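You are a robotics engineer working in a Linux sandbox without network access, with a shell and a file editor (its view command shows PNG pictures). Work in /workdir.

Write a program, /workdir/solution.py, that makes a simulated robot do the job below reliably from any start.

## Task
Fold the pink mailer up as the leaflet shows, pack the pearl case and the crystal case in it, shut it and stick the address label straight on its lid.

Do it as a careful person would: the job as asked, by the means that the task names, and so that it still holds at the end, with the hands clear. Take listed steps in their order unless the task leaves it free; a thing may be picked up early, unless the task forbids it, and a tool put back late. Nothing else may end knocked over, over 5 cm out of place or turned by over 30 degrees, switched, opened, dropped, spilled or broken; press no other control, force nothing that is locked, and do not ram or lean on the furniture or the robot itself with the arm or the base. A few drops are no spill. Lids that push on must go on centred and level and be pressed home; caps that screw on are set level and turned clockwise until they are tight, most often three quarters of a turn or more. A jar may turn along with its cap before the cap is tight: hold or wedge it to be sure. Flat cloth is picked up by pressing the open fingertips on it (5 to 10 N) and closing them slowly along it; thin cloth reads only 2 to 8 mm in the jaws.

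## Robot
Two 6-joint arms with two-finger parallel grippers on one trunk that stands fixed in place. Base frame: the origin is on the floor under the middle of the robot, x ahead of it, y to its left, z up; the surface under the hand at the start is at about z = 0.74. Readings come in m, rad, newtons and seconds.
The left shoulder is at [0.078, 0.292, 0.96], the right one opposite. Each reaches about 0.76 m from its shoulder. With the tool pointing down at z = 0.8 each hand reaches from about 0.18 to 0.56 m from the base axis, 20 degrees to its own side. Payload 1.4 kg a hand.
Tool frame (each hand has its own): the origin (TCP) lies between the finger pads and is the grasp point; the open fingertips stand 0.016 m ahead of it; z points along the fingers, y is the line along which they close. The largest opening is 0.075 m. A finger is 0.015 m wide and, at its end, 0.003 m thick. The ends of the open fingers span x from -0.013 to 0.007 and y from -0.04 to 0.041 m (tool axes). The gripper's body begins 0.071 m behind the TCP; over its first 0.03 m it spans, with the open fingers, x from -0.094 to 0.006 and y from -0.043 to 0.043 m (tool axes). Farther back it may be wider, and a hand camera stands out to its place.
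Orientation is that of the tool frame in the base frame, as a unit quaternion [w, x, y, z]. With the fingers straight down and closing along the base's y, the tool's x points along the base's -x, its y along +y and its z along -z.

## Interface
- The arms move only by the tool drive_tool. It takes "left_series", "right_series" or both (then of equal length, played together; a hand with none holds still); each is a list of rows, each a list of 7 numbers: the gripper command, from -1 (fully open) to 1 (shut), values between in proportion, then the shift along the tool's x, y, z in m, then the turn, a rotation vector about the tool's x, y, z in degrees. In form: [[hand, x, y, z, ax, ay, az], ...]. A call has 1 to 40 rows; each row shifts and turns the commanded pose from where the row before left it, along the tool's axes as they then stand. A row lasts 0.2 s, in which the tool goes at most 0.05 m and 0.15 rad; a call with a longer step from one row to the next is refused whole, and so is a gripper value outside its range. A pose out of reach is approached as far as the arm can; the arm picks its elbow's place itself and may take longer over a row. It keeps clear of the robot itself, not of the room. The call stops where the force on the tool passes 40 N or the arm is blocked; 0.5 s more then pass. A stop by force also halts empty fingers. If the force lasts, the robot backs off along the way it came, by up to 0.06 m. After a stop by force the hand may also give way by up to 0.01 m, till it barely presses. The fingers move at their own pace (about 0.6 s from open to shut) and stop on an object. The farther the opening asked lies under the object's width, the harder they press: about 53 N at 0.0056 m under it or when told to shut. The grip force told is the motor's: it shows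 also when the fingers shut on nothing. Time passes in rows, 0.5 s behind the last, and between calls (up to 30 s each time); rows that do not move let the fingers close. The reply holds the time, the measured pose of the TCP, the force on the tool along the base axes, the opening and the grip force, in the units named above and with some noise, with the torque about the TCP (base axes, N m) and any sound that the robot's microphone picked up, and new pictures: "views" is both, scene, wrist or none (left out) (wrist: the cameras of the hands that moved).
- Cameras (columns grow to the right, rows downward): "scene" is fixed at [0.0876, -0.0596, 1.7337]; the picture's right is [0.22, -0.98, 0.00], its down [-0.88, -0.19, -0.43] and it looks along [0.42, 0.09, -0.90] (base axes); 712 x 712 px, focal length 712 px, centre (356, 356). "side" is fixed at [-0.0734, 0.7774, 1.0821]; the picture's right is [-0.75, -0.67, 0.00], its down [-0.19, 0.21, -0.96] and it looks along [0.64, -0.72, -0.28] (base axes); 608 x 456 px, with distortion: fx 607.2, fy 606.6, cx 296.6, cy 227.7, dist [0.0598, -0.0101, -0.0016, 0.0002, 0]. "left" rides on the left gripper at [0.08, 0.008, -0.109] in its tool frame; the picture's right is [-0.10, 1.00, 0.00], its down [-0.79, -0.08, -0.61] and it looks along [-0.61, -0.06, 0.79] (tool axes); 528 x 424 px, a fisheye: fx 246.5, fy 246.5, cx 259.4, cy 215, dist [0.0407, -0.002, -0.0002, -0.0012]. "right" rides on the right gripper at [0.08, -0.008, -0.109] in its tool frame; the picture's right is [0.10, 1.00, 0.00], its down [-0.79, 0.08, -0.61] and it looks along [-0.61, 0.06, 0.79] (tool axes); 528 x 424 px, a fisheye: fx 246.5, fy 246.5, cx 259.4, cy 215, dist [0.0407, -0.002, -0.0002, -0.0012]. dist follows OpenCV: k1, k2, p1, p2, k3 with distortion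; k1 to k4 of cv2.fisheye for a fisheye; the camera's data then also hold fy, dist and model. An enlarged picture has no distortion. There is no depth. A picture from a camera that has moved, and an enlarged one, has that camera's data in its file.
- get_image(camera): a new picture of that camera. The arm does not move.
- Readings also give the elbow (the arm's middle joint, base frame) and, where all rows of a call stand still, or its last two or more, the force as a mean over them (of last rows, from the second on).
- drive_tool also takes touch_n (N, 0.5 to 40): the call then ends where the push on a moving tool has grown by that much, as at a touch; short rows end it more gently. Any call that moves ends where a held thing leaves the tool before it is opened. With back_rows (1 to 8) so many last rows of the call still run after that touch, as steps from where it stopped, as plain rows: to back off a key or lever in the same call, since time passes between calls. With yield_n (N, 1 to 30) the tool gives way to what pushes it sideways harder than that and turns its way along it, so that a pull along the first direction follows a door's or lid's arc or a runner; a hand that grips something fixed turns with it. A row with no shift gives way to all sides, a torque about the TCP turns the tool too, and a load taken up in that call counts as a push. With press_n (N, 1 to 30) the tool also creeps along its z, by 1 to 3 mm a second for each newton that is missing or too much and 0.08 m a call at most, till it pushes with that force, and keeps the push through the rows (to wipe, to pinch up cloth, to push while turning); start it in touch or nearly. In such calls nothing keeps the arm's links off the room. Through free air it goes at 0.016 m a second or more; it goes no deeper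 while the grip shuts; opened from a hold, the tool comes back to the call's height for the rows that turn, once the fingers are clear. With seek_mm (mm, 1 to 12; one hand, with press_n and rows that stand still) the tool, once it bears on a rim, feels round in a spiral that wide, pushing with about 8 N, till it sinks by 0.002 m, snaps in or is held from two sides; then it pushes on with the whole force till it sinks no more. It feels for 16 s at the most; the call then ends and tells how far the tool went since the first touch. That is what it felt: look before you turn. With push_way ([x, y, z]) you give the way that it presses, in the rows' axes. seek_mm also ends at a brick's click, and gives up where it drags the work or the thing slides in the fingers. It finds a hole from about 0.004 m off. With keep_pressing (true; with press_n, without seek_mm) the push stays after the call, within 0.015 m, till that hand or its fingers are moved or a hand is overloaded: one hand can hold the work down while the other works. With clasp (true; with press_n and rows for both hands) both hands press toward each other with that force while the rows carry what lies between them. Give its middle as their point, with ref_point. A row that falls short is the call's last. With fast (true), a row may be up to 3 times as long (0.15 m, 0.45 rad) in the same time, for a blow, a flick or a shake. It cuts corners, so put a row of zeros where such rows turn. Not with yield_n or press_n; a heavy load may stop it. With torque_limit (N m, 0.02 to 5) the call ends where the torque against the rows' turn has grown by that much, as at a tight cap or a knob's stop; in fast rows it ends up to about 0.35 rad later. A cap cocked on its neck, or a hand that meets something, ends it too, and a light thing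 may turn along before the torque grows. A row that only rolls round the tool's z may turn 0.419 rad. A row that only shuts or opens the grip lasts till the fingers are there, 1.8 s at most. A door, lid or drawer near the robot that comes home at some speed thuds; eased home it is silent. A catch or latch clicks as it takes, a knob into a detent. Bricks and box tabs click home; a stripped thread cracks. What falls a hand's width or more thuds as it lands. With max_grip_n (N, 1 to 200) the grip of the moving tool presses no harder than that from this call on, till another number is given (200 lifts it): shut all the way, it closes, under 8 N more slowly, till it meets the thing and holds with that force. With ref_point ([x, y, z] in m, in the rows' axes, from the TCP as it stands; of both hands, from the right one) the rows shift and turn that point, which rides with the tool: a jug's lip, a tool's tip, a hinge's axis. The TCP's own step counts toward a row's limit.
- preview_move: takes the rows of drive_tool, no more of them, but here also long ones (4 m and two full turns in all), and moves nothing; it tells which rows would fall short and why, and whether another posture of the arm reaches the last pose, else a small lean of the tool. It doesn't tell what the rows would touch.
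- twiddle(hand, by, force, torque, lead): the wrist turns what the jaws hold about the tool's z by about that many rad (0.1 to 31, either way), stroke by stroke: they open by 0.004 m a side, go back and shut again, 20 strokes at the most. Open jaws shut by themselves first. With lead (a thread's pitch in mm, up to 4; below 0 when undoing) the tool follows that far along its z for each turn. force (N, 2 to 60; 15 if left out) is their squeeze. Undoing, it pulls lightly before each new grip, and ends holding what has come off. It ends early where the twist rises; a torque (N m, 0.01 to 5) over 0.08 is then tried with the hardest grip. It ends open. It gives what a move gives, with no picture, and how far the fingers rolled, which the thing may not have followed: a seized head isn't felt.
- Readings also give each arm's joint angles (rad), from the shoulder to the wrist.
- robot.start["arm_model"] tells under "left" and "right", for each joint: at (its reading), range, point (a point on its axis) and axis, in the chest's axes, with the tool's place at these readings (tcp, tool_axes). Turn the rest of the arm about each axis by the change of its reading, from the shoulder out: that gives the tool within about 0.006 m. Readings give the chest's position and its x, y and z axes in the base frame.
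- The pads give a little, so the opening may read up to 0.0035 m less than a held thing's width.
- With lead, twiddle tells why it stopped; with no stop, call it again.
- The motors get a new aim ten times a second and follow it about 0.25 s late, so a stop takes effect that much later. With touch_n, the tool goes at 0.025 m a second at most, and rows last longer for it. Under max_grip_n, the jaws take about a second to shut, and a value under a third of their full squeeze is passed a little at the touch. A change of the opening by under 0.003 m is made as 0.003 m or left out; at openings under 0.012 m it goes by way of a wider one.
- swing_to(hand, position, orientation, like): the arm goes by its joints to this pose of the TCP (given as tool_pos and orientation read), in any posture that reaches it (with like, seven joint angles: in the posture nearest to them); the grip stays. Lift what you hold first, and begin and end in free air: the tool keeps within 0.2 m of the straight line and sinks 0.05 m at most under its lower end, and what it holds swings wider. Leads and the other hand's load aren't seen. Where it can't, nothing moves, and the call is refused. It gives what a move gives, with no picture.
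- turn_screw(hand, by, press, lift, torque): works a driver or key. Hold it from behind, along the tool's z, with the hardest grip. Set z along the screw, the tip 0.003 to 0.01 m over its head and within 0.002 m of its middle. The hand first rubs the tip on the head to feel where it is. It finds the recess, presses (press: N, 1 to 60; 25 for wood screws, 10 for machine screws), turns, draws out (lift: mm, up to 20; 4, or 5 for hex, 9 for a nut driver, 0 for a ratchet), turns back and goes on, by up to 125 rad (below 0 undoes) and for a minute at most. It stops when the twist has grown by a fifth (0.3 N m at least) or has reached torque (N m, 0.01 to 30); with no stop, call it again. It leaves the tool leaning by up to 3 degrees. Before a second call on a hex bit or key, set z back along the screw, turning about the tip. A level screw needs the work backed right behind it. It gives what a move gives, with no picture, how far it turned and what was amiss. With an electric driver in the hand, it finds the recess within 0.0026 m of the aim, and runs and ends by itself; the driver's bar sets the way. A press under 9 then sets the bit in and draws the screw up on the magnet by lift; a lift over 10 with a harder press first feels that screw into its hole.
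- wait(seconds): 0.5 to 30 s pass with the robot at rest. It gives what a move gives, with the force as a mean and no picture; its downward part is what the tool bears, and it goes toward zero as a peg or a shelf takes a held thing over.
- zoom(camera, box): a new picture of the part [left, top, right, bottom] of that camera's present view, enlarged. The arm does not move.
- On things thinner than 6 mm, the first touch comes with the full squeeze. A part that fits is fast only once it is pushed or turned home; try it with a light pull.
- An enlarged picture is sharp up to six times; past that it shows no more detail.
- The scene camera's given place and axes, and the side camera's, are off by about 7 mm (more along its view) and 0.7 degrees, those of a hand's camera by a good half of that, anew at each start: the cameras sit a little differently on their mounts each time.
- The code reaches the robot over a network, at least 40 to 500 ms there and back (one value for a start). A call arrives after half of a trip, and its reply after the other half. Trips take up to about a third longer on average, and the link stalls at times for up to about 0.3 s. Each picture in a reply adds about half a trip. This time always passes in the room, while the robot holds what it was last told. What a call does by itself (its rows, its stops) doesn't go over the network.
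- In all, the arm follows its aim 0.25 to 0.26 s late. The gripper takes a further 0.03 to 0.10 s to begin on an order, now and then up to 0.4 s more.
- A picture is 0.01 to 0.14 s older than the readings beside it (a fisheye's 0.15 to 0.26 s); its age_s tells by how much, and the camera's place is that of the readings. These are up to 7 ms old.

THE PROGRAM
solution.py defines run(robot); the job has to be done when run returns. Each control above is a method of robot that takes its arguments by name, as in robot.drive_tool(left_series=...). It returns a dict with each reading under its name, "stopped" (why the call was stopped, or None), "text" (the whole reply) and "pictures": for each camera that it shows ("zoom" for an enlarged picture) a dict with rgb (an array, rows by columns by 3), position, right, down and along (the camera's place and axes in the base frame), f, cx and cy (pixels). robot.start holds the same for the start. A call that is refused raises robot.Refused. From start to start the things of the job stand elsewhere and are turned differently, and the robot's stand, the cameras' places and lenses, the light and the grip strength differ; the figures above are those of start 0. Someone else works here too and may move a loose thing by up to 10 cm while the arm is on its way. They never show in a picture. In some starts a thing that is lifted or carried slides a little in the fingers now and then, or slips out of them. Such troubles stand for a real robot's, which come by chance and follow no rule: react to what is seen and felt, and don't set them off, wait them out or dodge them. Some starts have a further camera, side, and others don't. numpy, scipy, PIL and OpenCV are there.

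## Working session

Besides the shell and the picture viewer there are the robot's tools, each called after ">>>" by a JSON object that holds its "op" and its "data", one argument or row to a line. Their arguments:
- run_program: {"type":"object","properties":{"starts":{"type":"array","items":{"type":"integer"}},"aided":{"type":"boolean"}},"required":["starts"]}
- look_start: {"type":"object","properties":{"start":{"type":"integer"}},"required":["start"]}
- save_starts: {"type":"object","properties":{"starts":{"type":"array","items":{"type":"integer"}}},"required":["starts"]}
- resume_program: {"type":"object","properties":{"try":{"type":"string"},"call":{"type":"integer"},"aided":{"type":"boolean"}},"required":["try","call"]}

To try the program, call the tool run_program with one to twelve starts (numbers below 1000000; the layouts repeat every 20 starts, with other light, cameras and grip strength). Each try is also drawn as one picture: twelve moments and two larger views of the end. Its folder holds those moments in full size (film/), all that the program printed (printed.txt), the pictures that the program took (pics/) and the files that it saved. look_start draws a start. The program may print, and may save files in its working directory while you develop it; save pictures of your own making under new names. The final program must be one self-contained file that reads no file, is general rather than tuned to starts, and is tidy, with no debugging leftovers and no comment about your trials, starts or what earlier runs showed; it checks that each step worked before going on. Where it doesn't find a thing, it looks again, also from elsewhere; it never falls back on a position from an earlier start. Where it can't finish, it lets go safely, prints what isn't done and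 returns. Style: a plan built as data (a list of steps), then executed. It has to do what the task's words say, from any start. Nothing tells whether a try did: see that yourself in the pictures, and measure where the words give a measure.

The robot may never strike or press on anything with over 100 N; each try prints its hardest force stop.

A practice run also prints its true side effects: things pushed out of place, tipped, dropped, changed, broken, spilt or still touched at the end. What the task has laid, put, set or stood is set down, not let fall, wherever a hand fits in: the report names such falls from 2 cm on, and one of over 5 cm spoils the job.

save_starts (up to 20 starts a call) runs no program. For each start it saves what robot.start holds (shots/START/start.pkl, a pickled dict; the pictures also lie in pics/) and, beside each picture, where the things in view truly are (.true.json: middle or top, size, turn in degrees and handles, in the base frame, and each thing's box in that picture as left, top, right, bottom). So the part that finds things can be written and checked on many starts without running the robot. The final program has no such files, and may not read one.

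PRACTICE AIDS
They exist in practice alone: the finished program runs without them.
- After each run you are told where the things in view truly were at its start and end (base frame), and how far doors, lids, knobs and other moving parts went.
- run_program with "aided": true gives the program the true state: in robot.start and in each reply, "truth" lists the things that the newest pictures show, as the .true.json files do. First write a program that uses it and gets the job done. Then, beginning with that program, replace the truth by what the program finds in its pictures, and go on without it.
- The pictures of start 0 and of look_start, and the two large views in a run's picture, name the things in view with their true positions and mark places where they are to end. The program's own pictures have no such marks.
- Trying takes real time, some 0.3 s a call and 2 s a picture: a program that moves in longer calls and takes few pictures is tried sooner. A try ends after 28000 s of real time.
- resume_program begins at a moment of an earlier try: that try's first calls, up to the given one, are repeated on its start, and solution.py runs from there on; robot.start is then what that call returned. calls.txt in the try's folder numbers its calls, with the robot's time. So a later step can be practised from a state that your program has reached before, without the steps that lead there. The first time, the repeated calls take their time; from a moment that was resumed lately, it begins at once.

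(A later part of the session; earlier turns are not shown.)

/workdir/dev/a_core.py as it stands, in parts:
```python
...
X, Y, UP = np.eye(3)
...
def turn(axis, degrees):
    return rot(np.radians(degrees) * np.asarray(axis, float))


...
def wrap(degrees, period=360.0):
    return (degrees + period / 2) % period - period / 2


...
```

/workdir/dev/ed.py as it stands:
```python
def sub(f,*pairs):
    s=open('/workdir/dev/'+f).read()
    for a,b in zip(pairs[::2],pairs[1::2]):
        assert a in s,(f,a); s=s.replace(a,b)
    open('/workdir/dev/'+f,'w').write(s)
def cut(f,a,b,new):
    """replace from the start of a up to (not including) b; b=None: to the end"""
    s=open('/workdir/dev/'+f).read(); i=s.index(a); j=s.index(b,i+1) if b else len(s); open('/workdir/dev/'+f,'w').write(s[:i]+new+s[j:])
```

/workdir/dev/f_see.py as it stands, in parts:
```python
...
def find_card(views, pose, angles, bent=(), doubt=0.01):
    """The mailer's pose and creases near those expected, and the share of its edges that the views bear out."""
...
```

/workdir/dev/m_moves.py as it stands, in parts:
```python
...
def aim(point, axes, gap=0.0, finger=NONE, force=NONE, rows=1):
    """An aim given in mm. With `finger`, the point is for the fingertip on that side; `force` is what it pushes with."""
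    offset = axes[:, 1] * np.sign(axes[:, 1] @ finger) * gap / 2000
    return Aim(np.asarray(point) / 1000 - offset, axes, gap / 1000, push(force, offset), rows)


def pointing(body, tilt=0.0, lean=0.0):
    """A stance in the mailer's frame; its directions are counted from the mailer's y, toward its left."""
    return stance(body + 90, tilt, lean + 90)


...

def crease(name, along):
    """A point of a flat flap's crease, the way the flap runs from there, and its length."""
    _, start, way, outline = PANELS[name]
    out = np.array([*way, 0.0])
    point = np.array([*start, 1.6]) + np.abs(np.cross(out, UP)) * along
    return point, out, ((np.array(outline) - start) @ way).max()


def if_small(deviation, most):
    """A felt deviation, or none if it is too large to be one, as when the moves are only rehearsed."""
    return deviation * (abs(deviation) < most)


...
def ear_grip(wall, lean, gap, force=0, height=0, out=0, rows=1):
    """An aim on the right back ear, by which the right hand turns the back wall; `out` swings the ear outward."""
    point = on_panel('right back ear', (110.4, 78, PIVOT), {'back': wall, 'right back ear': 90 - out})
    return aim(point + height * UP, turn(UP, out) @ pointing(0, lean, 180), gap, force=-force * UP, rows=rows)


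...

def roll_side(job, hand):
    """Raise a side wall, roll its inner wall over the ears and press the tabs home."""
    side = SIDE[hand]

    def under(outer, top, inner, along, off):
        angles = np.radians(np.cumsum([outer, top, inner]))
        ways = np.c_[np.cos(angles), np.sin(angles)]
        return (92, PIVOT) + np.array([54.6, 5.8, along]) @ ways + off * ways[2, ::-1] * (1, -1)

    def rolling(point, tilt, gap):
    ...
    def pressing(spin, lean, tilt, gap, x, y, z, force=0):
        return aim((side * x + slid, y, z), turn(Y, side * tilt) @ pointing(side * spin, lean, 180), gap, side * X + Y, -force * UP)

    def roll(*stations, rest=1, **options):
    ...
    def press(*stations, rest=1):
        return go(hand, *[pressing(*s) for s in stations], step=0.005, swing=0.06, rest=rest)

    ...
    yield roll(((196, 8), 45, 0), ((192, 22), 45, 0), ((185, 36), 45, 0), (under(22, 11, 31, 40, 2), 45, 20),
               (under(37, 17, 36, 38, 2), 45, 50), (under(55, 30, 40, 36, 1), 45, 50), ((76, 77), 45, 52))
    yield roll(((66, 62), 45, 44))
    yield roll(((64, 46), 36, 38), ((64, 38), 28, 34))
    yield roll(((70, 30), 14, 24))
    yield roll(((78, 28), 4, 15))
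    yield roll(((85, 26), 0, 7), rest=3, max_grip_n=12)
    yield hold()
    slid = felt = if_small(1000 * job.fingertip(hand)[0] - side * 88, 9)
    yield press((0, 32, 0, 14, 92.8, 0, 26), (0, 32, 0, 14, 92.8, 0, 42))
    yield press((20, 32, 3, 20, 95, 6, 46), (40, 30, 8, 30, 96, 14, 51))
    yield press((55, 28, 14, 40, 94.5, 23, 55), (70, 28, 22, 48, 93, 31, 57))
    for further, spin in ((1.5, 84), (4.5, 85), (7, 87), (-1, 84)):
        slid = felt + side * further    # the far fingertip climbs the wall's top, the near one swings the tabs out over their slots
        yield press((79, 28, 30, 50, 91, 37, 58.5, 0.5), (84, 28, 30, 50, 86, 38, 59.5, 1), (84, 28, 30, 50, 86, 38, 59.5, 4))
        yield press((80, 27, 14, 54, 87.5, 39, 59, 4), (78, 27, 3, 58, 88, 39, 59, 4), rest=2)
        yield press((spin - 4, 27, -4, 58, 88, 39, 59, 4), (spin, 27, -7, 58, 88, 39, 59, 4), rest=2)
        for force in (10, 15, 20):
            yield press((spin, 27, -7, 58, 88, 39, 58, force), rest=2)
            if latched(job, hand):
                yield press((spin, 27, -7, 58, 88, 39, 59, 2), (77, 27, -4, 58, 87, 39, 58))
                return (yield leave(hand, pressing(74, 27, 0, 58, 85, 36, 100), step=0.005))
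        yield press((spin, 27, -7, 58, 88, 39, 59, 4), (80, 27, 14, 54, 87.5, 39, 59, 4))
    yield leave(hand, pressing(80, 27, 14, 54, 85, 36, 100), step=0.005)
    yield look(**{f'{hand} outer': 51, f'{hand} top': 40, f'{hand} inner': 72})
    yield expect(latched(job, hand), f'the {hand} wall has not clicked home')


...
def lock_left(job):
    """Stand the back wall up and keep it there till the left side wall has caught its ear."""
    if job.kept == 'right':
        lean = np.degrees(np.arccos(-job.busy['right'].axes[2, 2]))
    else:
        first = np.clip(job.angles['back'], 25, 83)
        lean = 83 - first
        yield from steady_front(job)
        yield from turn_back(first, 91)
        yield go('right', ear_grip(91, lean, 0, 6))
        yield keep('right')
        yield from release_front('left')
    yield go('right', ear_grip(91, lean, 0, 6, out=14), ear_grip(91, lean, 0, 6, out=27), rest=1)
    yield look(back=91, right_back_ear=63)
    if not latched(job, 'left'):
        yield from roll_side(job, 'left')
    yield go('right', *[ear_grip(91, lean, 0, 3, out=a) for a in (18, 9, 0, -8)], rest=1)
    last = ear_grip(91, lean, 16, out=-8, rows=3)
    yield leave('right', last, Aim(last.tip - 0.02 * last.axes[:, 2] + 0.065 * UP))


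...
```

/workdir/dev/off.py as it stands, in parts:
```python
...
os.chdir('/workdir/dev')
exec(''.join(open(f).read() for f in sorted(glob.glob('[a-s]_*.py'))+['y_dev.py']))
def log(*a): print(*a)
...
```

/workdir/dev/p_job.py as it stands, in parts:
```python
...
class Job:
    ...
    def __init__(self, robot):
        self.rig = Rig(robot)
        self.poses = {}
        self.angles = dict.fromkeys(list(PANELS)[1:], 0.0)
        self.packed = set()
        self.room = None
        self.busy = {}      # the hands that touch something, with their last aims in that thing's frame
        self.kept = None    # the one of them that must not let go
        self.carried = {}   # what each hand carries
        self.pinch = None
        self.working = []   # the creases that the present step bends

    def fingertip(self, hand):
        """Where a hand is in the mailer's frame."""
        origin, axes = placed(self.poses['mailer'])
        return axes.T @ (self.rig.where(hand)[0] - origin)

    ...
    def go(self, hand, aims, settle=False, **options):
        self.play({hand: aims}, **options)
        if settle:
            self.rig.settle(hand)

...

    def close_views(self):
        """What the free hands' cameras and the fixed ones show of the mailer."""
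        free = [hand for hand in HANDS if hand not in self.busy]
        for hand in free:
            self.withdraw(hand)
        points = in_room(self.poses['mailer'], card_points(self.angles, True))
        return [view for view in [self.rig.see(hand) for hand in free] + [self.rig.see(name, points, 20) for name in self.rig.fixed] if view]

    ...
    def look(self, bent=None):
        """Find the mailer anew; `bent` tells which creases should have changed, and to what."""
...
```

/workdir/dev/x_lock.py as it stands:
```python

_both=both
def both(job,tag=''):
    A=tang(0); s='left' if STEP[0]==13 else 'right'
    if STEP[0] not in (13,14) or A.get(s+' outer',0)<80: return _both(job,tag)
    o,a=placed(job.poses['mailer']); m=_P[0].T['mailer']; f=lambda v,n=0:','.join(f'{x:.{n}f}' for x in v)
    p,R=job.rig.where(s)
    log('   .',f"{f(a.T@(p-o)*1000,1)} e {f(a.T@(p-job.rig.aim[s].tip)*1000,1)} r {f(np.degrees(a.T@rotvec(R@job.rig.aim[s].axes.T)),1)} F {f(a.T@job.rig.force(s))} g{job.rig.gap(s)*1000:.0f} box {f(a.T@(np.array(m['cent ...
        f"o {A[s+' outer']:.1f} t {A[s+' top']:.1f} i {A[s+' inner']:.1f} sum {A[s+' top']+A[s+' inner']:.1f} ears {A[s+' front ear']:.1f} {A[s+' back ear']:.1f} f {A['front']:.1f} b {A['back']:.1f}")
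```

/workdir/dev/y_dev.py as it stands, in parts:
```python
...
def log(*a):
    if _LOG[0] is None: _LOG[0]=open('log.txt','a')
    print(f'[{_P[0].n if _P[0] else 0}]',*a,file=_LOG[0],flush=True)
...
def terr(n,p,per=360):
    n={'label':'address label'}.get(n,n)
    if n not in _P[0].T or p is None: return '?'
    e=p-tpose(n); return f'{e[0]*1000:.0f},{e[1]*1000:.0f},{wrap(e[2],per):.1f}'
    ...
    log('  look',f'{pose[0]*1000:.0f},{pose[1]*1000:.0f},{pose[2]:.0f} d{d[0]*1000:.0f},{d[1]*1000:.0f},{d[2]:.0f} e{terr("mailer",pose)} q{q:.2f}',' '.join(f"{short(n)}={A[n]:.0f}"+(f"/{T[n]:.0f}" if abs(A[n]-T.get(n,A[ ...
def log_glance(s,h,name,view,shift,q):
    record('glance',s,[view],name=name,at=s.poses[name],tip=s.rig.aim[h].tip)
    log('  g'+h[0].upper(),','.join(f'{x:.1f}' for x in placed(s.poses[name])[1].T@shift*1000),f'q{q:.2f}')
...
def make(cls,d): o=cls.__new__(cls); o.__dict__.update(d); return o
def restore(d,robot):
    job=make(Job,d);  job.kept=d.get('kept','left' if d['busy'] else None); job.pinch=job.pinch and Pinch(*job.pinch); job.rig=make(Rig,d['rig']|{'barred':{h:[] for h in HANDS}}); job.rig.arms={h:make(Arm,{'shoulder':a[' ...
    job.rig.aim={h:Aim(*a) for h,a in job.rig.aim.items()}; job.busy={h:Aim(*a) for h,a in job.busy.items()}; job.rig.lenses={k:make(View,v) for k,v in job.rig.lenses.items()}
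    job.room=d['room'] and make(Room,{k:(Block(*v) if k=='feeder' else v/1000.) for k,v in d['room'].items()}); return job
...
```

```bash
cd /workdir/dev; cat f_see.py
```

```text
# ---------------------------------------------------------------- colours

WOOD = np.array([0.105, 0.087])


class Colours:
    """What each pixel of a view looks like, with the camera's colour cast taken out."""

    def __init__(self, rgb):
        red, green, blue = np.moveaxis(cv2.GaussianBlur(rgb.astype(np.float32), (0, 0), 0.8), -1, 0)
        self.light = (red + green + blue) / 3
        tint = np.stack([red - green, green - blue], -1) / (3 * self.light + 15)[..., None]
        table = (np.abs(tint - WOOD) < 0.04).all(-1) & (self.light > 40)
        if table.mean() > 0.02:
            tint -= np.median(tint[table], 0) - WOOD
        self.red, self.yellow = tint[..., 0], tint[..., 1]
        self.wood = ramp(self.red, 0.05, 0.08) * ramp(self.yellow, 0.035, 0.065) * ramp(self.light, 15, 35)
        self.pink = ramp(self.red, 0.045, 0.075) * (1 - ramp(self.yellow, 0.025, 0.06)) * ramp(self.light, 18, 35)
        self.ground = np.minimum(self.wood + self.pink, 1)
        self.anything = np.ones_like(self.ground)
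        self.usual = np.median(self.light[table]) if table.any() else 100.0
        self.look = np.stack([np.log(self.light + 12), 4 * self.red, 6 * self.yellow], -1)

    @cached_property
    def white(self):
        return ramp(self.light / self.usual, 1.15, 1.4) * (1 - ramp(np.hypot(self.red, self.yellow), 0.04, 0.07))

    @cached_property
    def dark(self):
        return (1 - ramp(self.light / self.usual, 0.9, 1.2)) * (1 - ramp(np.hypot(self.red, self.yellow), 0.05, 0.08))

    @cached_property
    def blue(self):
        return ramp(-self.yellow, 0.04, 0.09) * (1 - ramp(self.red, 0.0, 0.04))

    @cached_property
    def green(self):
        return ramp(-self.red, 0.04, 0.1) * ramp(self.yellow, -0.01, 0.03)


def ramp(values, low, high):
    return np.clip((values - low) / (high - low), 0, 1).astype(np.float32)


# ---------------------------------------------------------------- fitting models to edges

Edges = namedtuple('Edges', 'points along inward part')
OF_CARD, OF_BLOCK, OF_LABEL = ('pink', 'anything'), ('anything', 'ground'), ('white', 'anything')   # what lies inside and outside an edge


def border(outline, step, margin=1.5):
    """Points along a flat polygon's sides, with the directions along them and into it."""
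    outline = np.array(outline, float)
    hand = np.sign(cv2.contourArea(outline.astype(np.float32), True))
    rows = []
    for a, b in zip(outline, np.roll(outline, -1, 0)):
        length, way = np.linalg.norm(b - a), np.r_[unit(b - a), 0]
        count = int((length - 2 * margin) / step + 0.7)
        rows += [(np.r_[a, 0] + way * (length / 2 + step * (i - (count - 1) / 2)), way, hand * np.cross(UP, way)) for i in range(count)]
    return [np.array(column) for column in zip(*rows)]


def steps_across(view, edges, offsets, kind):
    """How plain a step of colour there is at each offset (px) outward of edge points, and how the offset grows as they move."""
    pixels = view.project(edges.points)
    moves = np.stack([view.project(edges.points + 1e-4 * axis) - pixels for axis in np.eye(3)], 1) / 1e-4
    tangent, inward = (np.einsum('nk,nkj->nj', way, moves) for way in (edges.along, edges.inward))
    normal = unit(np.c_[-tangent[:, 1], tangent[:, 0]])
    normal = normal[:, None] * -np.sign((inward * normal).sum(1))[:, None, None]
    lines, colours = pixels[:, None] + offsets[:, None] * normal, view.colours
    merit = np.linalg.norm(view.sample(colours.look, lines - 1.3 * normal) - view.sample(colours.look, lines + 1.3 * normal), axis=-1) / 0.12
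    for name, side in zip(kind, (-2.3, 2.3)):
        merit *= view.sample(getattr(colours, name), lines + side * normal)
    return merit * view.inside(pixels, 8)[:, None], (moves * normal).sum(-1)


def support(views, edges, kind=OF_CARD, slack=0.0008):
    """For each edge point that no arm hides, between 0 and 1, how well its view bears it out."""
    shares = [np.zeros(0)]
    for view, seen in zip(views, edges):
        if len(seen.part):
            merit, _ = steps_across(view, seen, np.linspace(-1, 1, 3) * slack * view.scale(seen.points), kind)
            pixels = view.project(seen.points[:, None] + seen.inward[:, None] * [[0.003], [-0.003]])
            free = view.sample(view.colours.white if kind == OF_LABEL else view.colours.ground, pixels).max(1) > 0.5
            shares.append(ramp(merit.max(1), 0.6, 2)[free])
    return np.concatenate(shares)


def vote(views, edges, motions, changes, kind=OF_CARD):
    """Of these small changes of the state, the one that lays most edge points on steps of colour."""
    votes = np.zeros(len(changes))
    for view, seen in zip(views, edges):
        if len(seen.part):
            stride = max(1.0, 0.001 * view.scale(seen.points))
            merit, slope = steps_across(view, seen, np.arange(-24, 25) * stride, kind)
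            offsets = np.einsum('nk,njk->nj', slope, motions(seen)[:, :changes.shape[1]]) @ changes.T / stride
            merit = cv2.blur(ramp(merit, 0.6, 2), (3, 1))
            votes += np.take_along_axis(merit, np.clip(offsets.round().astype(int) + 24, 0, 48), 1).sum(0)
    return changes[np.argmax(votes)] * votes.any()


def refine(views, edges, motions, spread, state, expected, reach, kind=OF_CARD):
    """One step that brings edges nearer to where the views show them; each view may be a little off by itself.

    `motions(edges)` tells how their points move with each value of the state.
    """
    rows, misses = [np.zeros((0, len(state) + 3 * len(views)))], [np.zeros(0)]
    for i, (view, seen) in enumerate(zip(views, edges)):
        if len(seen.part):
            scale, line = view.scale(seen.points), np.linspace(-1, 1, 21)
            merit, slope = steps_across(view, seen, line * (reach * scale + 1), kind)
            miss, good = peaks(np.sqrt(merit) * (1 - 0.4 * line ** 2), line * (reach * scale + 1))
            own = np.zeros((len(miss), 3 * len(views)))
            own[:, 3 * i:3 * i + 3] = slope * view.doubt
            noise = np.hypot(0.6, scale * max(0.0005, reach / 4))
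            rows.append(np.c_[np.einsum('nk,njk->nj', slope, motions(seen)) * spread, own][good] / noise)
            misses.append(miss[good] / noise)
    pull = np.r_[(expected - state) / spread, np.zeros(3 * len(views))]
    change, _ = robust_step(np.vstack(rows), np.concatenate(misses), 1.0, 4 * np.eye(len(pull)), 4 * pull)
    return state + change[:len(state)] * spread


NUDGES = np.mgrid[-7:8, -7:8, -4:5].reshape(3, -1).T * [0.002, 0.002, 1.0]


def turned_about(points, pivot, axis):
    """How points move per degree of a turn."""
    return np.radians(np.cross(axis, points - pivot))


def sliding(points, pose):
    """How the points of a thing on the table move with its x, y and turn."""
    return np.stack(np.broadcast_arrays(X, Y, turned_about(points, placed(pose)[0], UP)), 1)


# ---------------------------------------------------------------- the folded mailer in pictures

CREASES = list(PANELS)[1:]


def carriers(name):
    """The creases that a panel turns with."""
    return [] if name == 'base' else carriers(PANELS[name][0]) + [name]


CARRIED = np.array([[crease in carriers(name) for crease in CREASES] for name in PANELS])
CONVEX = [ConvexHull(outline).equations for *_, outline in PANELS.values()]


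def trace_panels():
    """The borders of all panels and slots on the flat blank (mm), and for each point the crease that it lies on, or -1."""
    parts = [(i, border(outline, 4.0)) for i, (*_, outline) in enumerate(PANELS.values())]
    parts += [(0, (points, along, -inward)) for points, along, inward in (border(1000 * slot, 4.0) for slot in SLOTS)]
    rim = Edges(*(np.vstack([part[k] for _, part in parts]) for k in range(3)), np.concatenate([[i] * len(part[0]) for i, part in parts]))
    creases = np.full(len(rim.part), -1)
    for i, (name, (parent, point, way, outline)) in list(enumerate(PANELS.items()))[1:]:
        across = np.array([-way[1], way[0]])
        ends = [at for at in outline if abs((np.array(at) - point) @ way) < 0.5] @ across
        on = (np.abs((rim.points[:, :2] - point) @ way) < 0.5) & (np.abs(rim.points[:, :2] @ across - ends.mean()) < np.ptp(ends) / 2)
        creases[on & np.isin(rim.part, [i, list(PANELS).index(parent)])] = i - 1
    return rim, creases


RIM, ON_CREASE = trace_panels()


def folded(state):
    """Each panel's turn and shift (mm) in the base frame, for a state: the mailer's pose and then its creases' angles."""
    origin, axes = placed(state[:3])
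    turns, shifts = map(np.array, zip(*fold(dict(zip(CREASES, state[3:]))).values()))
    return axes @ turns, shifts @ axes.T + 1000 * origin


def unhidden(view, turns, shifts, points, own=-1):
    """Which points (mm) no panel but their own hides from the view."""
    local = (np.vstack([points, 1000 * view.position]) - shifts[:, None]) @ turns
    share = (PIVOT - local[:, :-1, 2]) / (local[:, -1:, 2] - local[:, :-1, 2] + 1e-9)
    hits = local[:, :-1, :2] + share[..., None] * (local[:, -1:, :2] - local[:, :-1, :2])
    return np.all([(share[i] < 0) | (share[i] > 1) | (own == i) | ((hits[i] @ sides[:, :2].T + sides[:, 2]).max(1) > 0.5)
                   for i, sides in enumerate(CONVEX)], 0)


def card_edges(views, state, panels=None):
    """For each view, the borders of those faces of the panels that it can see."""
    turns, shifts = folded(state)
    plain = np.r_[np.abs(state[3:]), 90][ON_CREASE] > 35
    rim = Edges(*(column[plain if panels is None else plain & panels[RIM.part]] for column in RIM))
    points, along, inward = (np.einsum('nij,nj->ni', turns[rim.part], column) for column in rim[:3])
    normal = turns[rim.part, :, 2]
    points += shifts[rim.part] + PIVOT * normal
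    edges = []
    for view in views:
        eye = 1000 * view.position
        facing = (unit(eye - points) * normal).sum(1)
        face = points + PIVOT * np.sign(facing)[:, None] * normal
        free = (np.abs(facing) > 0.12) & (face[:, 2] > 1000 * TABLE - 1) & ((face - eye) @ view.axes[:, 2] > 20)
        free &= unhidden(view, turns, shifts, face + 2 * inward, rim.part)
        edges.append(Edges(face[free] / 1000, along[free], inward[free], rim.part[free]))
    return edges


def card_motions(state):
    turns, shifts = folded(state)
    pivots = np.array([turns[i] @ (*PANELS[name][1], PIVOT) + shifts[i] for i, name in enumerate(CREASES, 1)]) / 1000
    axes = np.array([turns[i] @ np.cross((*PANELS[name][2], 0), UP) for i, name in enumerate(CREASES, 1)])
    return lambda edges: np.concatenate([sliding(edges.points, state[:3]),
                                         turned_about(edges.points[:, None], pivots, axes) * CARRIED[edges.part, :, None]], 1)


def cover_score(views, points):
    """How well sets of points fall on pink rather than on the table."""
    total = 0
    for view in views:
        colours = view.colours
        total = total + view.sample(cv2.blur(0.5 * colours.pink - colours.wood, (3, 3)), view.project(points))
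    return total / len(views)


def place_card(views, state, doubtful):
    """The pose near the given one at which the card, folded as it is, covers the pink best."""
    turns, shifts = folded(np.r_[0, 0, 0, state[3:]])
    part, flat = RIM.part[::5], (RIM.points + 2.5 * RIM.inward + PIVOT * UP)[::5]
    points = (np.einsum('nij,nj->ni', turns[part], flat) + shifts[part]) / 1000 - TABLE * UP
    weights = np.where(doubtful[part], 0.25, 1.0)
    pose, steps = state[:3], np.mgrid[-2:3, -2:3, -2:3].reshape(3, -1).T
    for size in (0.03, 0.02, 0.012, 0.007, 0.004, 0.002):
        poses = pose + steps * size * np.array([1, 1, 400])
        pose = poses[np.argmax(cover_score(views, in_room(poses, points)) @ weights / weights.sum()
                               - np.abs(poses - state[:3]) @ [0.15, 0.15, 0.0004])]
    return pose


def pink_middle(views, pose, angles):
    """The pose that puts the card's middle where the views agree on most pink."""
    points = card_points(angles)
    spots = summits(density(views, 'pink', np.median(points[:, 2]), 0.15), 1)
    return pose + np.r_[spots[0] - in_room(pose, points).mean(0)[:2], 0] if len(spots) else pose


def search_crease(views, state, k, inertia):
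    """The angle of one crease that the edges of its panels bear out best; the present one has this many points' start."""
    def merit(angle):
        trial = np.r_[state[:3 + k], angle, state[4 + k:]]
        borne = (support(views, card_edges(views, trial, CARRIED[:, k]), slack=0.0015) - 0.55).sum()
        return borne - min(abs(angle - state[3 + k]), 10) / 10 * inertia

    return max([state[3 + k], *(np.arange(-10, 100, 2.5) if CREASES[k] in ('back', 'lid') else range(0, 151, 5))], key=merit)


def snapped(angles):
    """The angles with those of a locked side wall, and of what it holds, made exact."""
    angles = dict(angles)
    for side in HANDS:
        if angles[f'{side} outer'] > 85 and abs(angles[f'{side} top'] - 90) < 16 and abs(angles[f'{side} inner'] - 90) < 16:
            angles.update({f'{side} {name}': 89.7 for name in ('outer', 'top', 'inner', 'front ear', 'back ear')})
            angles.update(back=90.0, lid=angles['lid'] + angles['back'] - 90)
    return angles


def find_card(views, pose, angles, bent=(), doubt=0.01):
    """The mailer's pose and creases near those expected, and the share of its edges that the views bear out."""
    state = np.r_[pose, [angles[name] for name in CREASES]]
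    changed = np.isin(CREASES, list(bent))
    doubtful = CARRIED[:, changed].any(1)

    def settle(state, reaches, panels=None):
        loose = changed | (np.abs(state[3:]) > 4)
        spread, expected = np.r_[doubt, doubt, 500 * doubt, np.where(changed, 8, np.where(loose, 4, 0.7))], state * np.r_[1, 1, 1, loose]
        for reach in reaches:
            state = refine(views, card_edges(views, state, panels), card_motions(state), spread, state, expected, reach)
        return state

    def start_from(pose):
        trial = np.r_[pose, state[3:]]
        trial[:3] += vote(views, card_edges(views, trial, ~doubtful), card_motions(trial), NUDGES)
        return settle(trial, (0.003, 0.002), ~doubtful)

    state = max([start_from(pose), start_from(place_card(views, state, doubtful))],
                key=lambda trial: (support(views, card_edges(views, trial, ~doubtful)) - 0.3).sum())
    for k in range(len(CREASES)):
        shares = support(views, card_edges(views, state, np.arange(len(PANELS)) == k + 1))
        if changed[k] or len(shares) > 15 and shares.mean() < 0.5:
            state[3 + k] = search_crease(views, state, k, 2 if changed[k] else 12)
    state = settle(state, (0.003, 0.002, 0.0012, 0.0012))
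    shares = support(views, card_edges(views, state))
    return state[:3], snapped(zip(CREASES, state[3:])), shares.sum() / (len(shares) + 40)


# ---------------------------------------------------------------- the cases and the label in pictures

CASES = {'pearl case': (0.070, 0.042, 0.016), 'crystal case': (0.056, 0.046, 0.016)}
HUES = {'pearl case': 'blue', 'crystal case': 'green'}
LABEL = (0.06, 0.08)
FEEDER = (0.12, 0.118, 0.075)
FEEDER_BEHIND = 0.0428      # from the label's middle to the feeder's, along the label's y
LABEL_RIM = border(np.array([(-500, -500), (500, -500), (500, 500), (-500, 500)]) * LABEL, 3.0)


def block_edges(views, pose, size, foot=0.0):
    """For each view, the outline of an upright block against what is behind it."""
    (origin, axes), half, edges = placed(pose), np.array(size) / 2, []
    middle = origin + (foot + half[2]) * UP
    for view in views:
        eye, rows = (view.position - middle) @ axes, []
        for (along, a, b), i, j in product(permutations(range(3)), (-1, 1), (-1, 1)):
            if i * eye[a] > half[a] and j * eye[b] <= half[b]:
                ways = axes.T[[along, a, b]]
                rows += [(middle + [t, i * half[a], j * half[b]] @ ways, ways[0], -j * ways[2], 0)
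                         for t in np.arange(0.004 - half[along], half[along] - 0.003, 0.003)]
        edges.append(Edges(*map(np.array, zip(*rows))))
    return edges


def label_edges(views, pose, height):
    points, along, inward = LABEL_RIM
    axes = placed(pose)[1]
    return [Edges(in_room(pose, points / 1000 + height * UP), along @ axes.T, inward @ axes.T, np.zeros(len(points), int))] * len(views)


def feeder_pose(label):
    return label + FEEDER_BEHIND * heading(label[2] + 90)


def borne_out(views, edges, kind, slack=0.0008):
    shares = support(views, edges, kind, slack)
    return shares.sum() / (len(shares) + 15)


def fit_outline(views, outline, kind, pose):
    """The pose near the given one at which `outline(pose)` fits the views, and the share of it that they bear out."""
    def motions(edges):
        return sliding(edges.points, pose)

    pose = pose + vote(views, outline(pose), motions, NUDGES * [1, 1, 2.5], kind)
    for reach in (0.003, 0.002, 0.001):
        pose = refine(views, outline(pose), motions, np.array([0.01, 0.01, 8]), pose, pose, reach, kind)
    return pose, borne_out(views, outline(pose), kind)


def seeming_shift(view, edges, kind, pivot):
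    """How far aside from where they are expected one view shows these edges, at the pivot, and the share that it then bears out."""
    def shifted(state):
        return [edges._replace(points=pivot + (edges.points - pivot) @ rot(np.radians(state[[4, 5, 2]])).T + state[[0, 1, 3]])]

    def motions(seen):
        about_x, about_y, about_z = (turned_about(seen.points, pivot, axis) for axis in np.eye(3))
        return np.stack(np.broadcast_arrays(X, Y, about_z, UP, about_x, about_y), 1)

    def fit(state):
        for reach in (0.004, 0.003, 0.002, 0.0012):
            state = refine([view], shifted(state), motions, np.array([0.003, 0.003, 1.0, 0.0004, 0.5, 0.5]), state, 0 * state, reach, kind)
        return np.r_[state[:2], 0], borne_out([view], shifted(state), kind)

    view.doubt = 0.0
    fits = fit(np.zeros(6)), fit(np.r_[vote([view], [edges], motions, NUDGES, kind), 0, 0, 0])
    return max(fits, key=lambda one: one[1] - 5 * np.linalg.norm(one[0]))


def density(views, hue, height, width):
    """A map of how much of a colour the views show round each place at this height."""
    cells = 2 * int(width / CELL / 2) + 1
    return sum(cv2.blur(view.from_above(getattr(view.colours, hue), height), (cells, cells)) for view in views)


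def summits(chart, count):
    """The highest places of a map that lie apart from each other."""
    tops = (chart >= cv2.dilate(chart, np.ones((13, 13), np.uint8))) & (chart > 0.15 * chart.max() + 0.02)
    return GRID[tops][np.argsort(-chart[tops])[:count], :2]


def case_edges(views, name, pose, card):
    """For each view, as much of a case's outline as the card in this state leaves to be seen."""
    outlines, panels = block_edges(views, pose, CASES[name], CARD / 2), folded(card)
    shown = [unhidden(view, *panels, 1000 * edges.points, 0) for view, edges in zip(views, outlines)]
    return [Edges(*(column[free] for column in edges)) for edges, free in zip(outlines, shown)]


def find_case(views, name, card):
    """Where a case lies, and how well the views bear that out."""
    hue = sum((1 if case == name else -1) * density(views, HUES[case], 0.011, 0.05) for case in CASES)
    spots = summits(hue * ramp(density(views, 'ground', 0, 0.15), 0.3, 1), 3)
    fits = [fit_outline(views, lambda pose: case_edges(views, name, pose, card), OF_BLOCK, np.r_[spot, angle])
            for spot in spots for angle in range(0, 180, 20)]
    return max(fits, key=lambda fit: fit[1], default=(None, 0))


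def fit_label(views, pose, height=FEEDER[2]):
    return fit_outline(views, lambda pose: label_edges(views, pose, height), OF_LABEL, pose)


def find_label(views):
    """Where the label lies on its feeder, and how well the views bear both out."""
    spots = summits(density(views, 'white', FEEDER[2], 0.06) * density(views, 'dark', FEEDER[2], 0.15), 5)
    fits = [fit_label(views, np.r_[spot, angle]) for spot in spots for angle in range(0, 180, 20)]
    rated = [(pose + spin * UP, share, borne_out(views, block_edges(views, feeder_pose(pose + spin * UP), FEEDER), OF_BLOCK, 0.002))
             for pose, share in fits for spin in (0, 180) if share > 0.4]
    pose, share, feeder = max(rated, key=lambda fit: fit[1] + fit[2], default=(None, 0, 0))
    return pose, min(share, feeder + 0.2)
```

```bash
cd /workdir/dev; ./snap d >/dev/null; python3 - <<'E'
import sys; sys.path.insert(0,'/workdir/dev')
from ed import *
sub('m_moves.py','''def crease(name, along):''','''def sight(**bent):
    """Find how far the mailer has turned under the hands; the keywords tell how its creases stand."""
    return look(**bent)._replace(verb='sight')


def crease(name, along):''',
'''def roll_side(job, hand):
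    """Raise a side wall, roll its inner wall over the ears and press the tabs home."""''','''def roll_side(job, hand, easing=lambda count: ()):
    """Raise a side wall, roll its inner wall over the ears and press the tabs home; `easing` gives the other hand's moves before each press."""''',
'''        return aim((side * x + slid, y, z), turn(Y, side * tilt) @ pointing(side * spin, lean, 180), gap, side * X + Y, -force * UP)
''','''        axes = turn(UP, skew) @ turn(Y, side * tilt) @ pointing(side * spin, lean, 180)
        return aim((side * x + slid, y, z), axes, gap, side * X + Y, -force * UP)
''')
cut('m_moves.py','''    slid = felt = if_small''','''        for force in (10, 15, 20):''','''    slid, skew = if_small(1000 * job.fingertip(hand)[0] - side * 88, 9), 0
    yield press((0, 32, 0, 14, 92.8, 0, 26), (0, 32, 0, 14, 92.8, 0, 42))
    yield press((20, 32, 3, 20, 95, 6, 46), (40, 30, 8, 30, 96, 14, 51))
    yield press((55, 28, 14, 40, 94.5, 23, 55), (70, 28, 22, 48, 93, 31, 57))
    for count, (spin, bear) in enumerate(((84, 4), (87, 3), (81, 4), (89, 3))):
        # the far fingertip climbs the wall's top, the near one swings the tabs out over their slots
        yield press((79, 28, 30, 50, 92.5, 37, 58.5, 0.5), (84, 28, 30, 50, 87.5, 38, 59.5, 1), (84, 28, 30, 50, 87.5, 38, 59.5, 4))
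        yield from easing(count)
        yield sight(**{f'{hand} outer': 89, f'{hand} top': 55, f'{hand} inner': 95})
        skew = job.skew
        yield press((80, 27, 14, 54, 88.5, 39, 59, bear), (78, 27, 3, 58, 89, 39, 59, bear), rest=2)
        yield press((spin - 4, 27, -4, 58, 89, 39, 59, bear), (spin, 27, -7, 58, 89, 39, 59, bear), rest=2)
''')
sub('m_moves.py','''yield press((spin, 27, -7, 58, 88, 39, 58, force), rest=2)''','''yield press((spin, 27, -7, 58, 89, 39, 58, force), rest=2)''',
'''yield press((spin, 27, -7, 58, 88, 39, 59, 2), (77, 27, -4, 58, 87, 39, 58))''','''yield press((spin, 27, -7, 58, 89, 39, 59, 2), (77, 27, -4, 58, 88, 39, 58))''',
'''yield press((spin, 27, -7, 58, 88, 39, 59, 4), (80, 27, 14, 54, 87.5, 39, 59, 4))''','''yield press((spin, 27, -7, 58, 89, 39, 59, 4), (80, 27, 14, 54, 88.5, 39, 59, 4))''',
'''        yield from roll_side(job, 'left')
''','''        yield from roll_side(job, 'left', easing)
''',
'''    """Stand the back wall up and keep it there till the left side wall has caught its ear."""
''','''    """Stand the back wall up and keep it there till the left side wall has caught its ear."""
    def easing(count):      # the tabs do not go home while the back wall leans in
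        yield go('right', ear_grip(88 - count, lean, 0, 2, out=27), rest=1)

''')
sub('p_job.py','''        self.pinch = None
''','''        self.pinch = None
        self.skew = 0.0     # how far the mailer has turned since it was last found, degrees
''','''    def close_views(self):''','''    def sight(self, bent):
        pose, angles = self.poses['mailer'], self.angles | bent
        found, _, share = find_card(self.close_views(), pose, angles, bent)
        log_sight(self, found, share)
        self.skew = if_small(wrap(found[2] - pose[2]), 10) * (share > 0.45)

    def close_views(self):''')
sub('y_dev.py','def log_glance','''def log_sight(s,pose,q): log('  sight',f'skew {wrap(pose[2]-s.poses["mailer"][2]):.1f} e{terr("mailer",pose)} q{q:.2f}')
def log_glance''',"job=make(Job,d); ","job=make(Job,{'skew':0}|d); ")
E
cat ed.py; sed -n '/^def roll_side/,/^def lock_right/p' m_moves.py | tail -52; ./bld -r 083_start31 13 -s 15 x_lock.py
```

```text
def sub(f,*pairs):
    s=open('/workdir/dev/'+f).read()
    for a,b in zip(pairs[::2],pairs[1::2]):
        assert a in s,(f,a); s=s.replace(a,b)
    open('/workdir/dev/'+f,'w').write(s)
def cut(f,a,b,new):
    """replace from the start of a up to (not including) b; b=None: to the end"""
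    s=open('/workdir/dev/'+f).read(); i=s.index(a); j=s.index(b,i+1) if b else len(s); open('/workdir/dev/'+f,'w').write(s[:i]+new+s[j:])
    yield press((0, 32, 0, 14, 92.8, 0, 26), (0, 32, 0, 14, 92.8, 0, 42))
    yield press((20, 32, 3, 20, 95, 6, 46), (40, 30, 8, 30, 96, 14, 51))
    yield press((55, 28, 14, 40, 94.5, 23, 55), (70, 28, 22, 48, 93, 31, 57))
    for count, (spin, bear) in enumerate(((84, 4), (87, 3), (81, 4), (89, 3))):
        # the far fingertip climbs the wall's top, the near one swings the tabs out over their slots
        yield press((79, 28, 30, 50, 92.5, 37, 58.5, 0.5), (84, 28, 30, 50, 87.5, 38, 59.5, 1), (84, 28, 30, 50, 87.5, 38, 59.5, 4))
        yield from easing(count)
        yield sight(**{f'{hand} outer': 89, f'{hand} top': 55, f'{hand} inner': 95})
        skew = job.skew
        yield press((80, 27, 14, 54, 88.5, 39, 59, bear), (78, 27, 3, 58, 89, 39, 59, bear), rest=2)
        yield press((spin - 4, 27, -4, 58, 89, 39, 59, bear), (spin, 27, -7, 58, 89, 39, 59, bear), rest=2)
        for force in (10, 15, 20):
            yield press((spin, 27, -7, 58, 89, 39, 58, force), rest=2)
            if latched(job, hand):
                yield press((spin, 27, -7, 58, 89, 39, 59, 2), (77, 27, -4, 58, 88, 39, 58))
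                return (yield leave(hand, pressing(74, 27, 0, 58, 85, 36, 100), step=0.005))
        yield press((spin, 27, -7, 58, 89, 39, 59, 4), (80, 27, 14, 54, 88.5, 39, 59, 4))
    yield leave(hand, pressing(80, 27, 14, 54, 85, 36, 100), step=0.005)
    yield look(**{f'{hand} outer': 51, f'{hand} top': 40, f'{hand} inner': 72})
    yield expect(latched(job, hand), f'the {hand} wall has not clicked home')


def latched(job, hand):
    """Whether a side wall's two tabs have been heard to click home."""
    return job.rig.clicks >= 2 + 2 * HANDS.index(hand)


def lock_left(job):
    """Stand the back wall up and keep it there till the left side wall has caught its ear."""
    def easing(count):      # the tabs do not go home while the back wall leans in
        yield go('right', ear_grip(88 - count, lean, 0, 2, out=27), rest=1)

    if job.kept == 'right':
        lean = np.degrees(np.arccos(-job.busy['right'].axes[2, 2]))
    else:
        first = np.clip(job.angles['back'], 25, 83)
        lean = 83 - first
        yield from steady_front(job)
        yield from turn_back(first, 91)
        yield go('right', ear_grip(91, lean, 0, 6))
        yield keep('right')
        yield from release_front('left')
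    yield go('right', ear_grip(91, lean, 0, 6, out=14), ear_grip(91, lean, 0, 6, out=27), rest=1)
    yield look(back=91, right_back_ear=63)
    if not latched(job, 'left'):
        yield from roll_side(job, 'left', easing)
    yield go('right', *[ear_grip(91, lean, 0, 3, out=a) for a in (18, 9, 0, -8)], rest=1)
    last = ear_grip(91, lean, 16, out=-8, rows=3)
    yield leave('right', last, Aim(last.tip - 0.02 * last.axes[:, 2] + 0.065 * UP))


def lock_right(job):
resume: try 083_start31 call 472
built 156792
```

>>> {"op": "resume_program", "data": {
  "try": "083_start31",
  "call": 472,
  "aided": true
}}

```text
start 31: the program ran to its end; ended at 1652 s after 308 calls; force stops 0; side effects: none; picture: runs/084_start31/film.png
truly, at the start (base frame, m): pink mailer middle [0.295, 0.009, 0.741], turned -109.0 degrees; pearl case middle [0.511, 0.131, 0.748], turned 86.0 degrees; pink mailer inside top [0.299, 0.008, 0.742], turned -109.0 degrees; crystal case middle [0.341, 0.292, 0.748], turned -116.0 degrees; address label middle [0.339, -0.295, 0.815], turned -78.0 degrees; pink mailer left outer wall middle [0.334, 0.122, 0.741], turned to -0.0 degrees (shut 90.0, open 0.0); pink mailer left wall top middle [0.344, 0.151, 0.741], turned to 0.0 degrees (shut 90.0, open 0.0); pink mailer left front ear middle [0.258, 0.14, 0.741], turned to -0.0 degrees (shut 90.0, open 0.0); pink mailer left inner wall middle [0.353, 0.179, 0.741], turned to 0.0 degrees (shut 90.0, open 0.0); pink mailer left back ear middle [0.405, 0.09, 0.741], turned to 0.0 degrees (shut 90.0, open 0.0); pink mailer front wall middle [0.22, 0.035, 0.741], turned to 0.0 degrees (shut 90.0, open 0.0); pink mailer right outer wall middle [0.257, -0.104, 0.741],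 turned to -0.0 degrees (shut 90.0, open 0.0); pink mailer right wall top middle [0.247, -0.132, 0.741], turned to 0.0 degrees (shut 90.0, open 0.0); pink mailer right front ear middle [0.185, -0.072, 0.741], turned to -0.0 degrees (shut 90.0, open 0.0); pink mailer back wall middle [0.371, -0.016, 0.741], turned to -0.0 degrees (shut 90.0, open 0.0); pink mailer right inner wall middle [0.238, -0.16, 0.741], turned to 0.0 degrees (shut 90.0, open 0.0)
truly, at the end (base frame, m): pink mailer middle [0.441, 0.148, 0.741], turned -89.0 degrees; pearl case middle [0.503, 0.324, 0.748], turned -1.0 degrees; pink mailer inside top [0.445, 0.148, 0.742], turned -89.0 degrees; crystal case middle [0.327, 0.399, 0.748], turned -139.0 degrees; address label middle [0.339, -0.295, 0.815], turned -78.0 degrees; label feeder middle [0.381, -0.286, 0.777], turned -78.0 degrees; pink mailer left wall top middle [0.439, 0.237, 0.796], turned to 82.8 degrees (shut 90.0, open 0.0); pink mailer left lid wing middle [0.494, 0.251, 0.848], turned to -1.0 degrees (shut 90.0, open 0.0); pink mailer left front ear middle [0.41, 0.236, 0.767], turned to 89.5 degrees (shut 90.0, open 0.0); pink mailer left outer wall middle [0.439, 0.24, 0.769], turned to 89.5 degrees (shut 90.0, open 0.0); pink mailer right lid wing middle [0.498, 0.047, 0.848], turned to 0.1 degrees (shut 90.0, open 0.0); pink mailer left inner wall middle [0.439, 0.234, 0.77], turned to 96.4 degrees (shut 90.0, open 0.0); pink mailer left back ear middle [0.469, 0.238, 0.767], turned to 89.4 degrees (shut 90.0, open 0.0); pink mailer right wall top middle [0.443, 0.058, 0.796], turned to 84.3 degrees (shut 90.0, open 0.0); pink mailer tuck flap middle [0.498, 0.149, 0.921], turned to 0.1 degrees (shut 90.0, open 0.0);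 pink mailer right front ear middle [0.413, 0.058, 0.767], turned to 89.5 degrees (shut 90.0, open 0.0)
truly, parts that move: pink mailer left outer wall turns from 90 (shut) to 0 (open) degrees: -0 at the start, -0.1 to 91.5 on the way, 89.5 at the end; pink mailer left wall top turns from 90 (shut) to 0 (open) degrees: 0 at the start, -0.9 to 84 on the way, 82.8 at the end; pink mailer left front ear turns from 90 (shut) to 0 (open) degrees: -0 at the start, -22 to 161.6 on the way, 89.5 at the end; pink mailer left inner wall turns from 90 (shut) to 0 (open) degrees: 0 at the start, -0.1 to 124.3 on the way, 96.4 at the end; pink mailer left back ear turns from 90 (shut) to 0 (open) degrees: 0 at the start, 0 to 155.3 on the way, 89.4 at the end; pink mailer front wall turns from 90 (shut) to 0 (open) degrees: 0 at the start, 0 to 145.3 on the way, 89.6 at the end; pink mailer right outer wall turns from 90 (shut) to 0 (open) degrees: -0 at the start, -0.2 to 90.6 on the way, 89.5 at the end; pink mailer right wall top turns from 90 (shut) to 0 (open) degrees: 0 at the start, -1 to 85.7 on the way, 84.3 at the end
```

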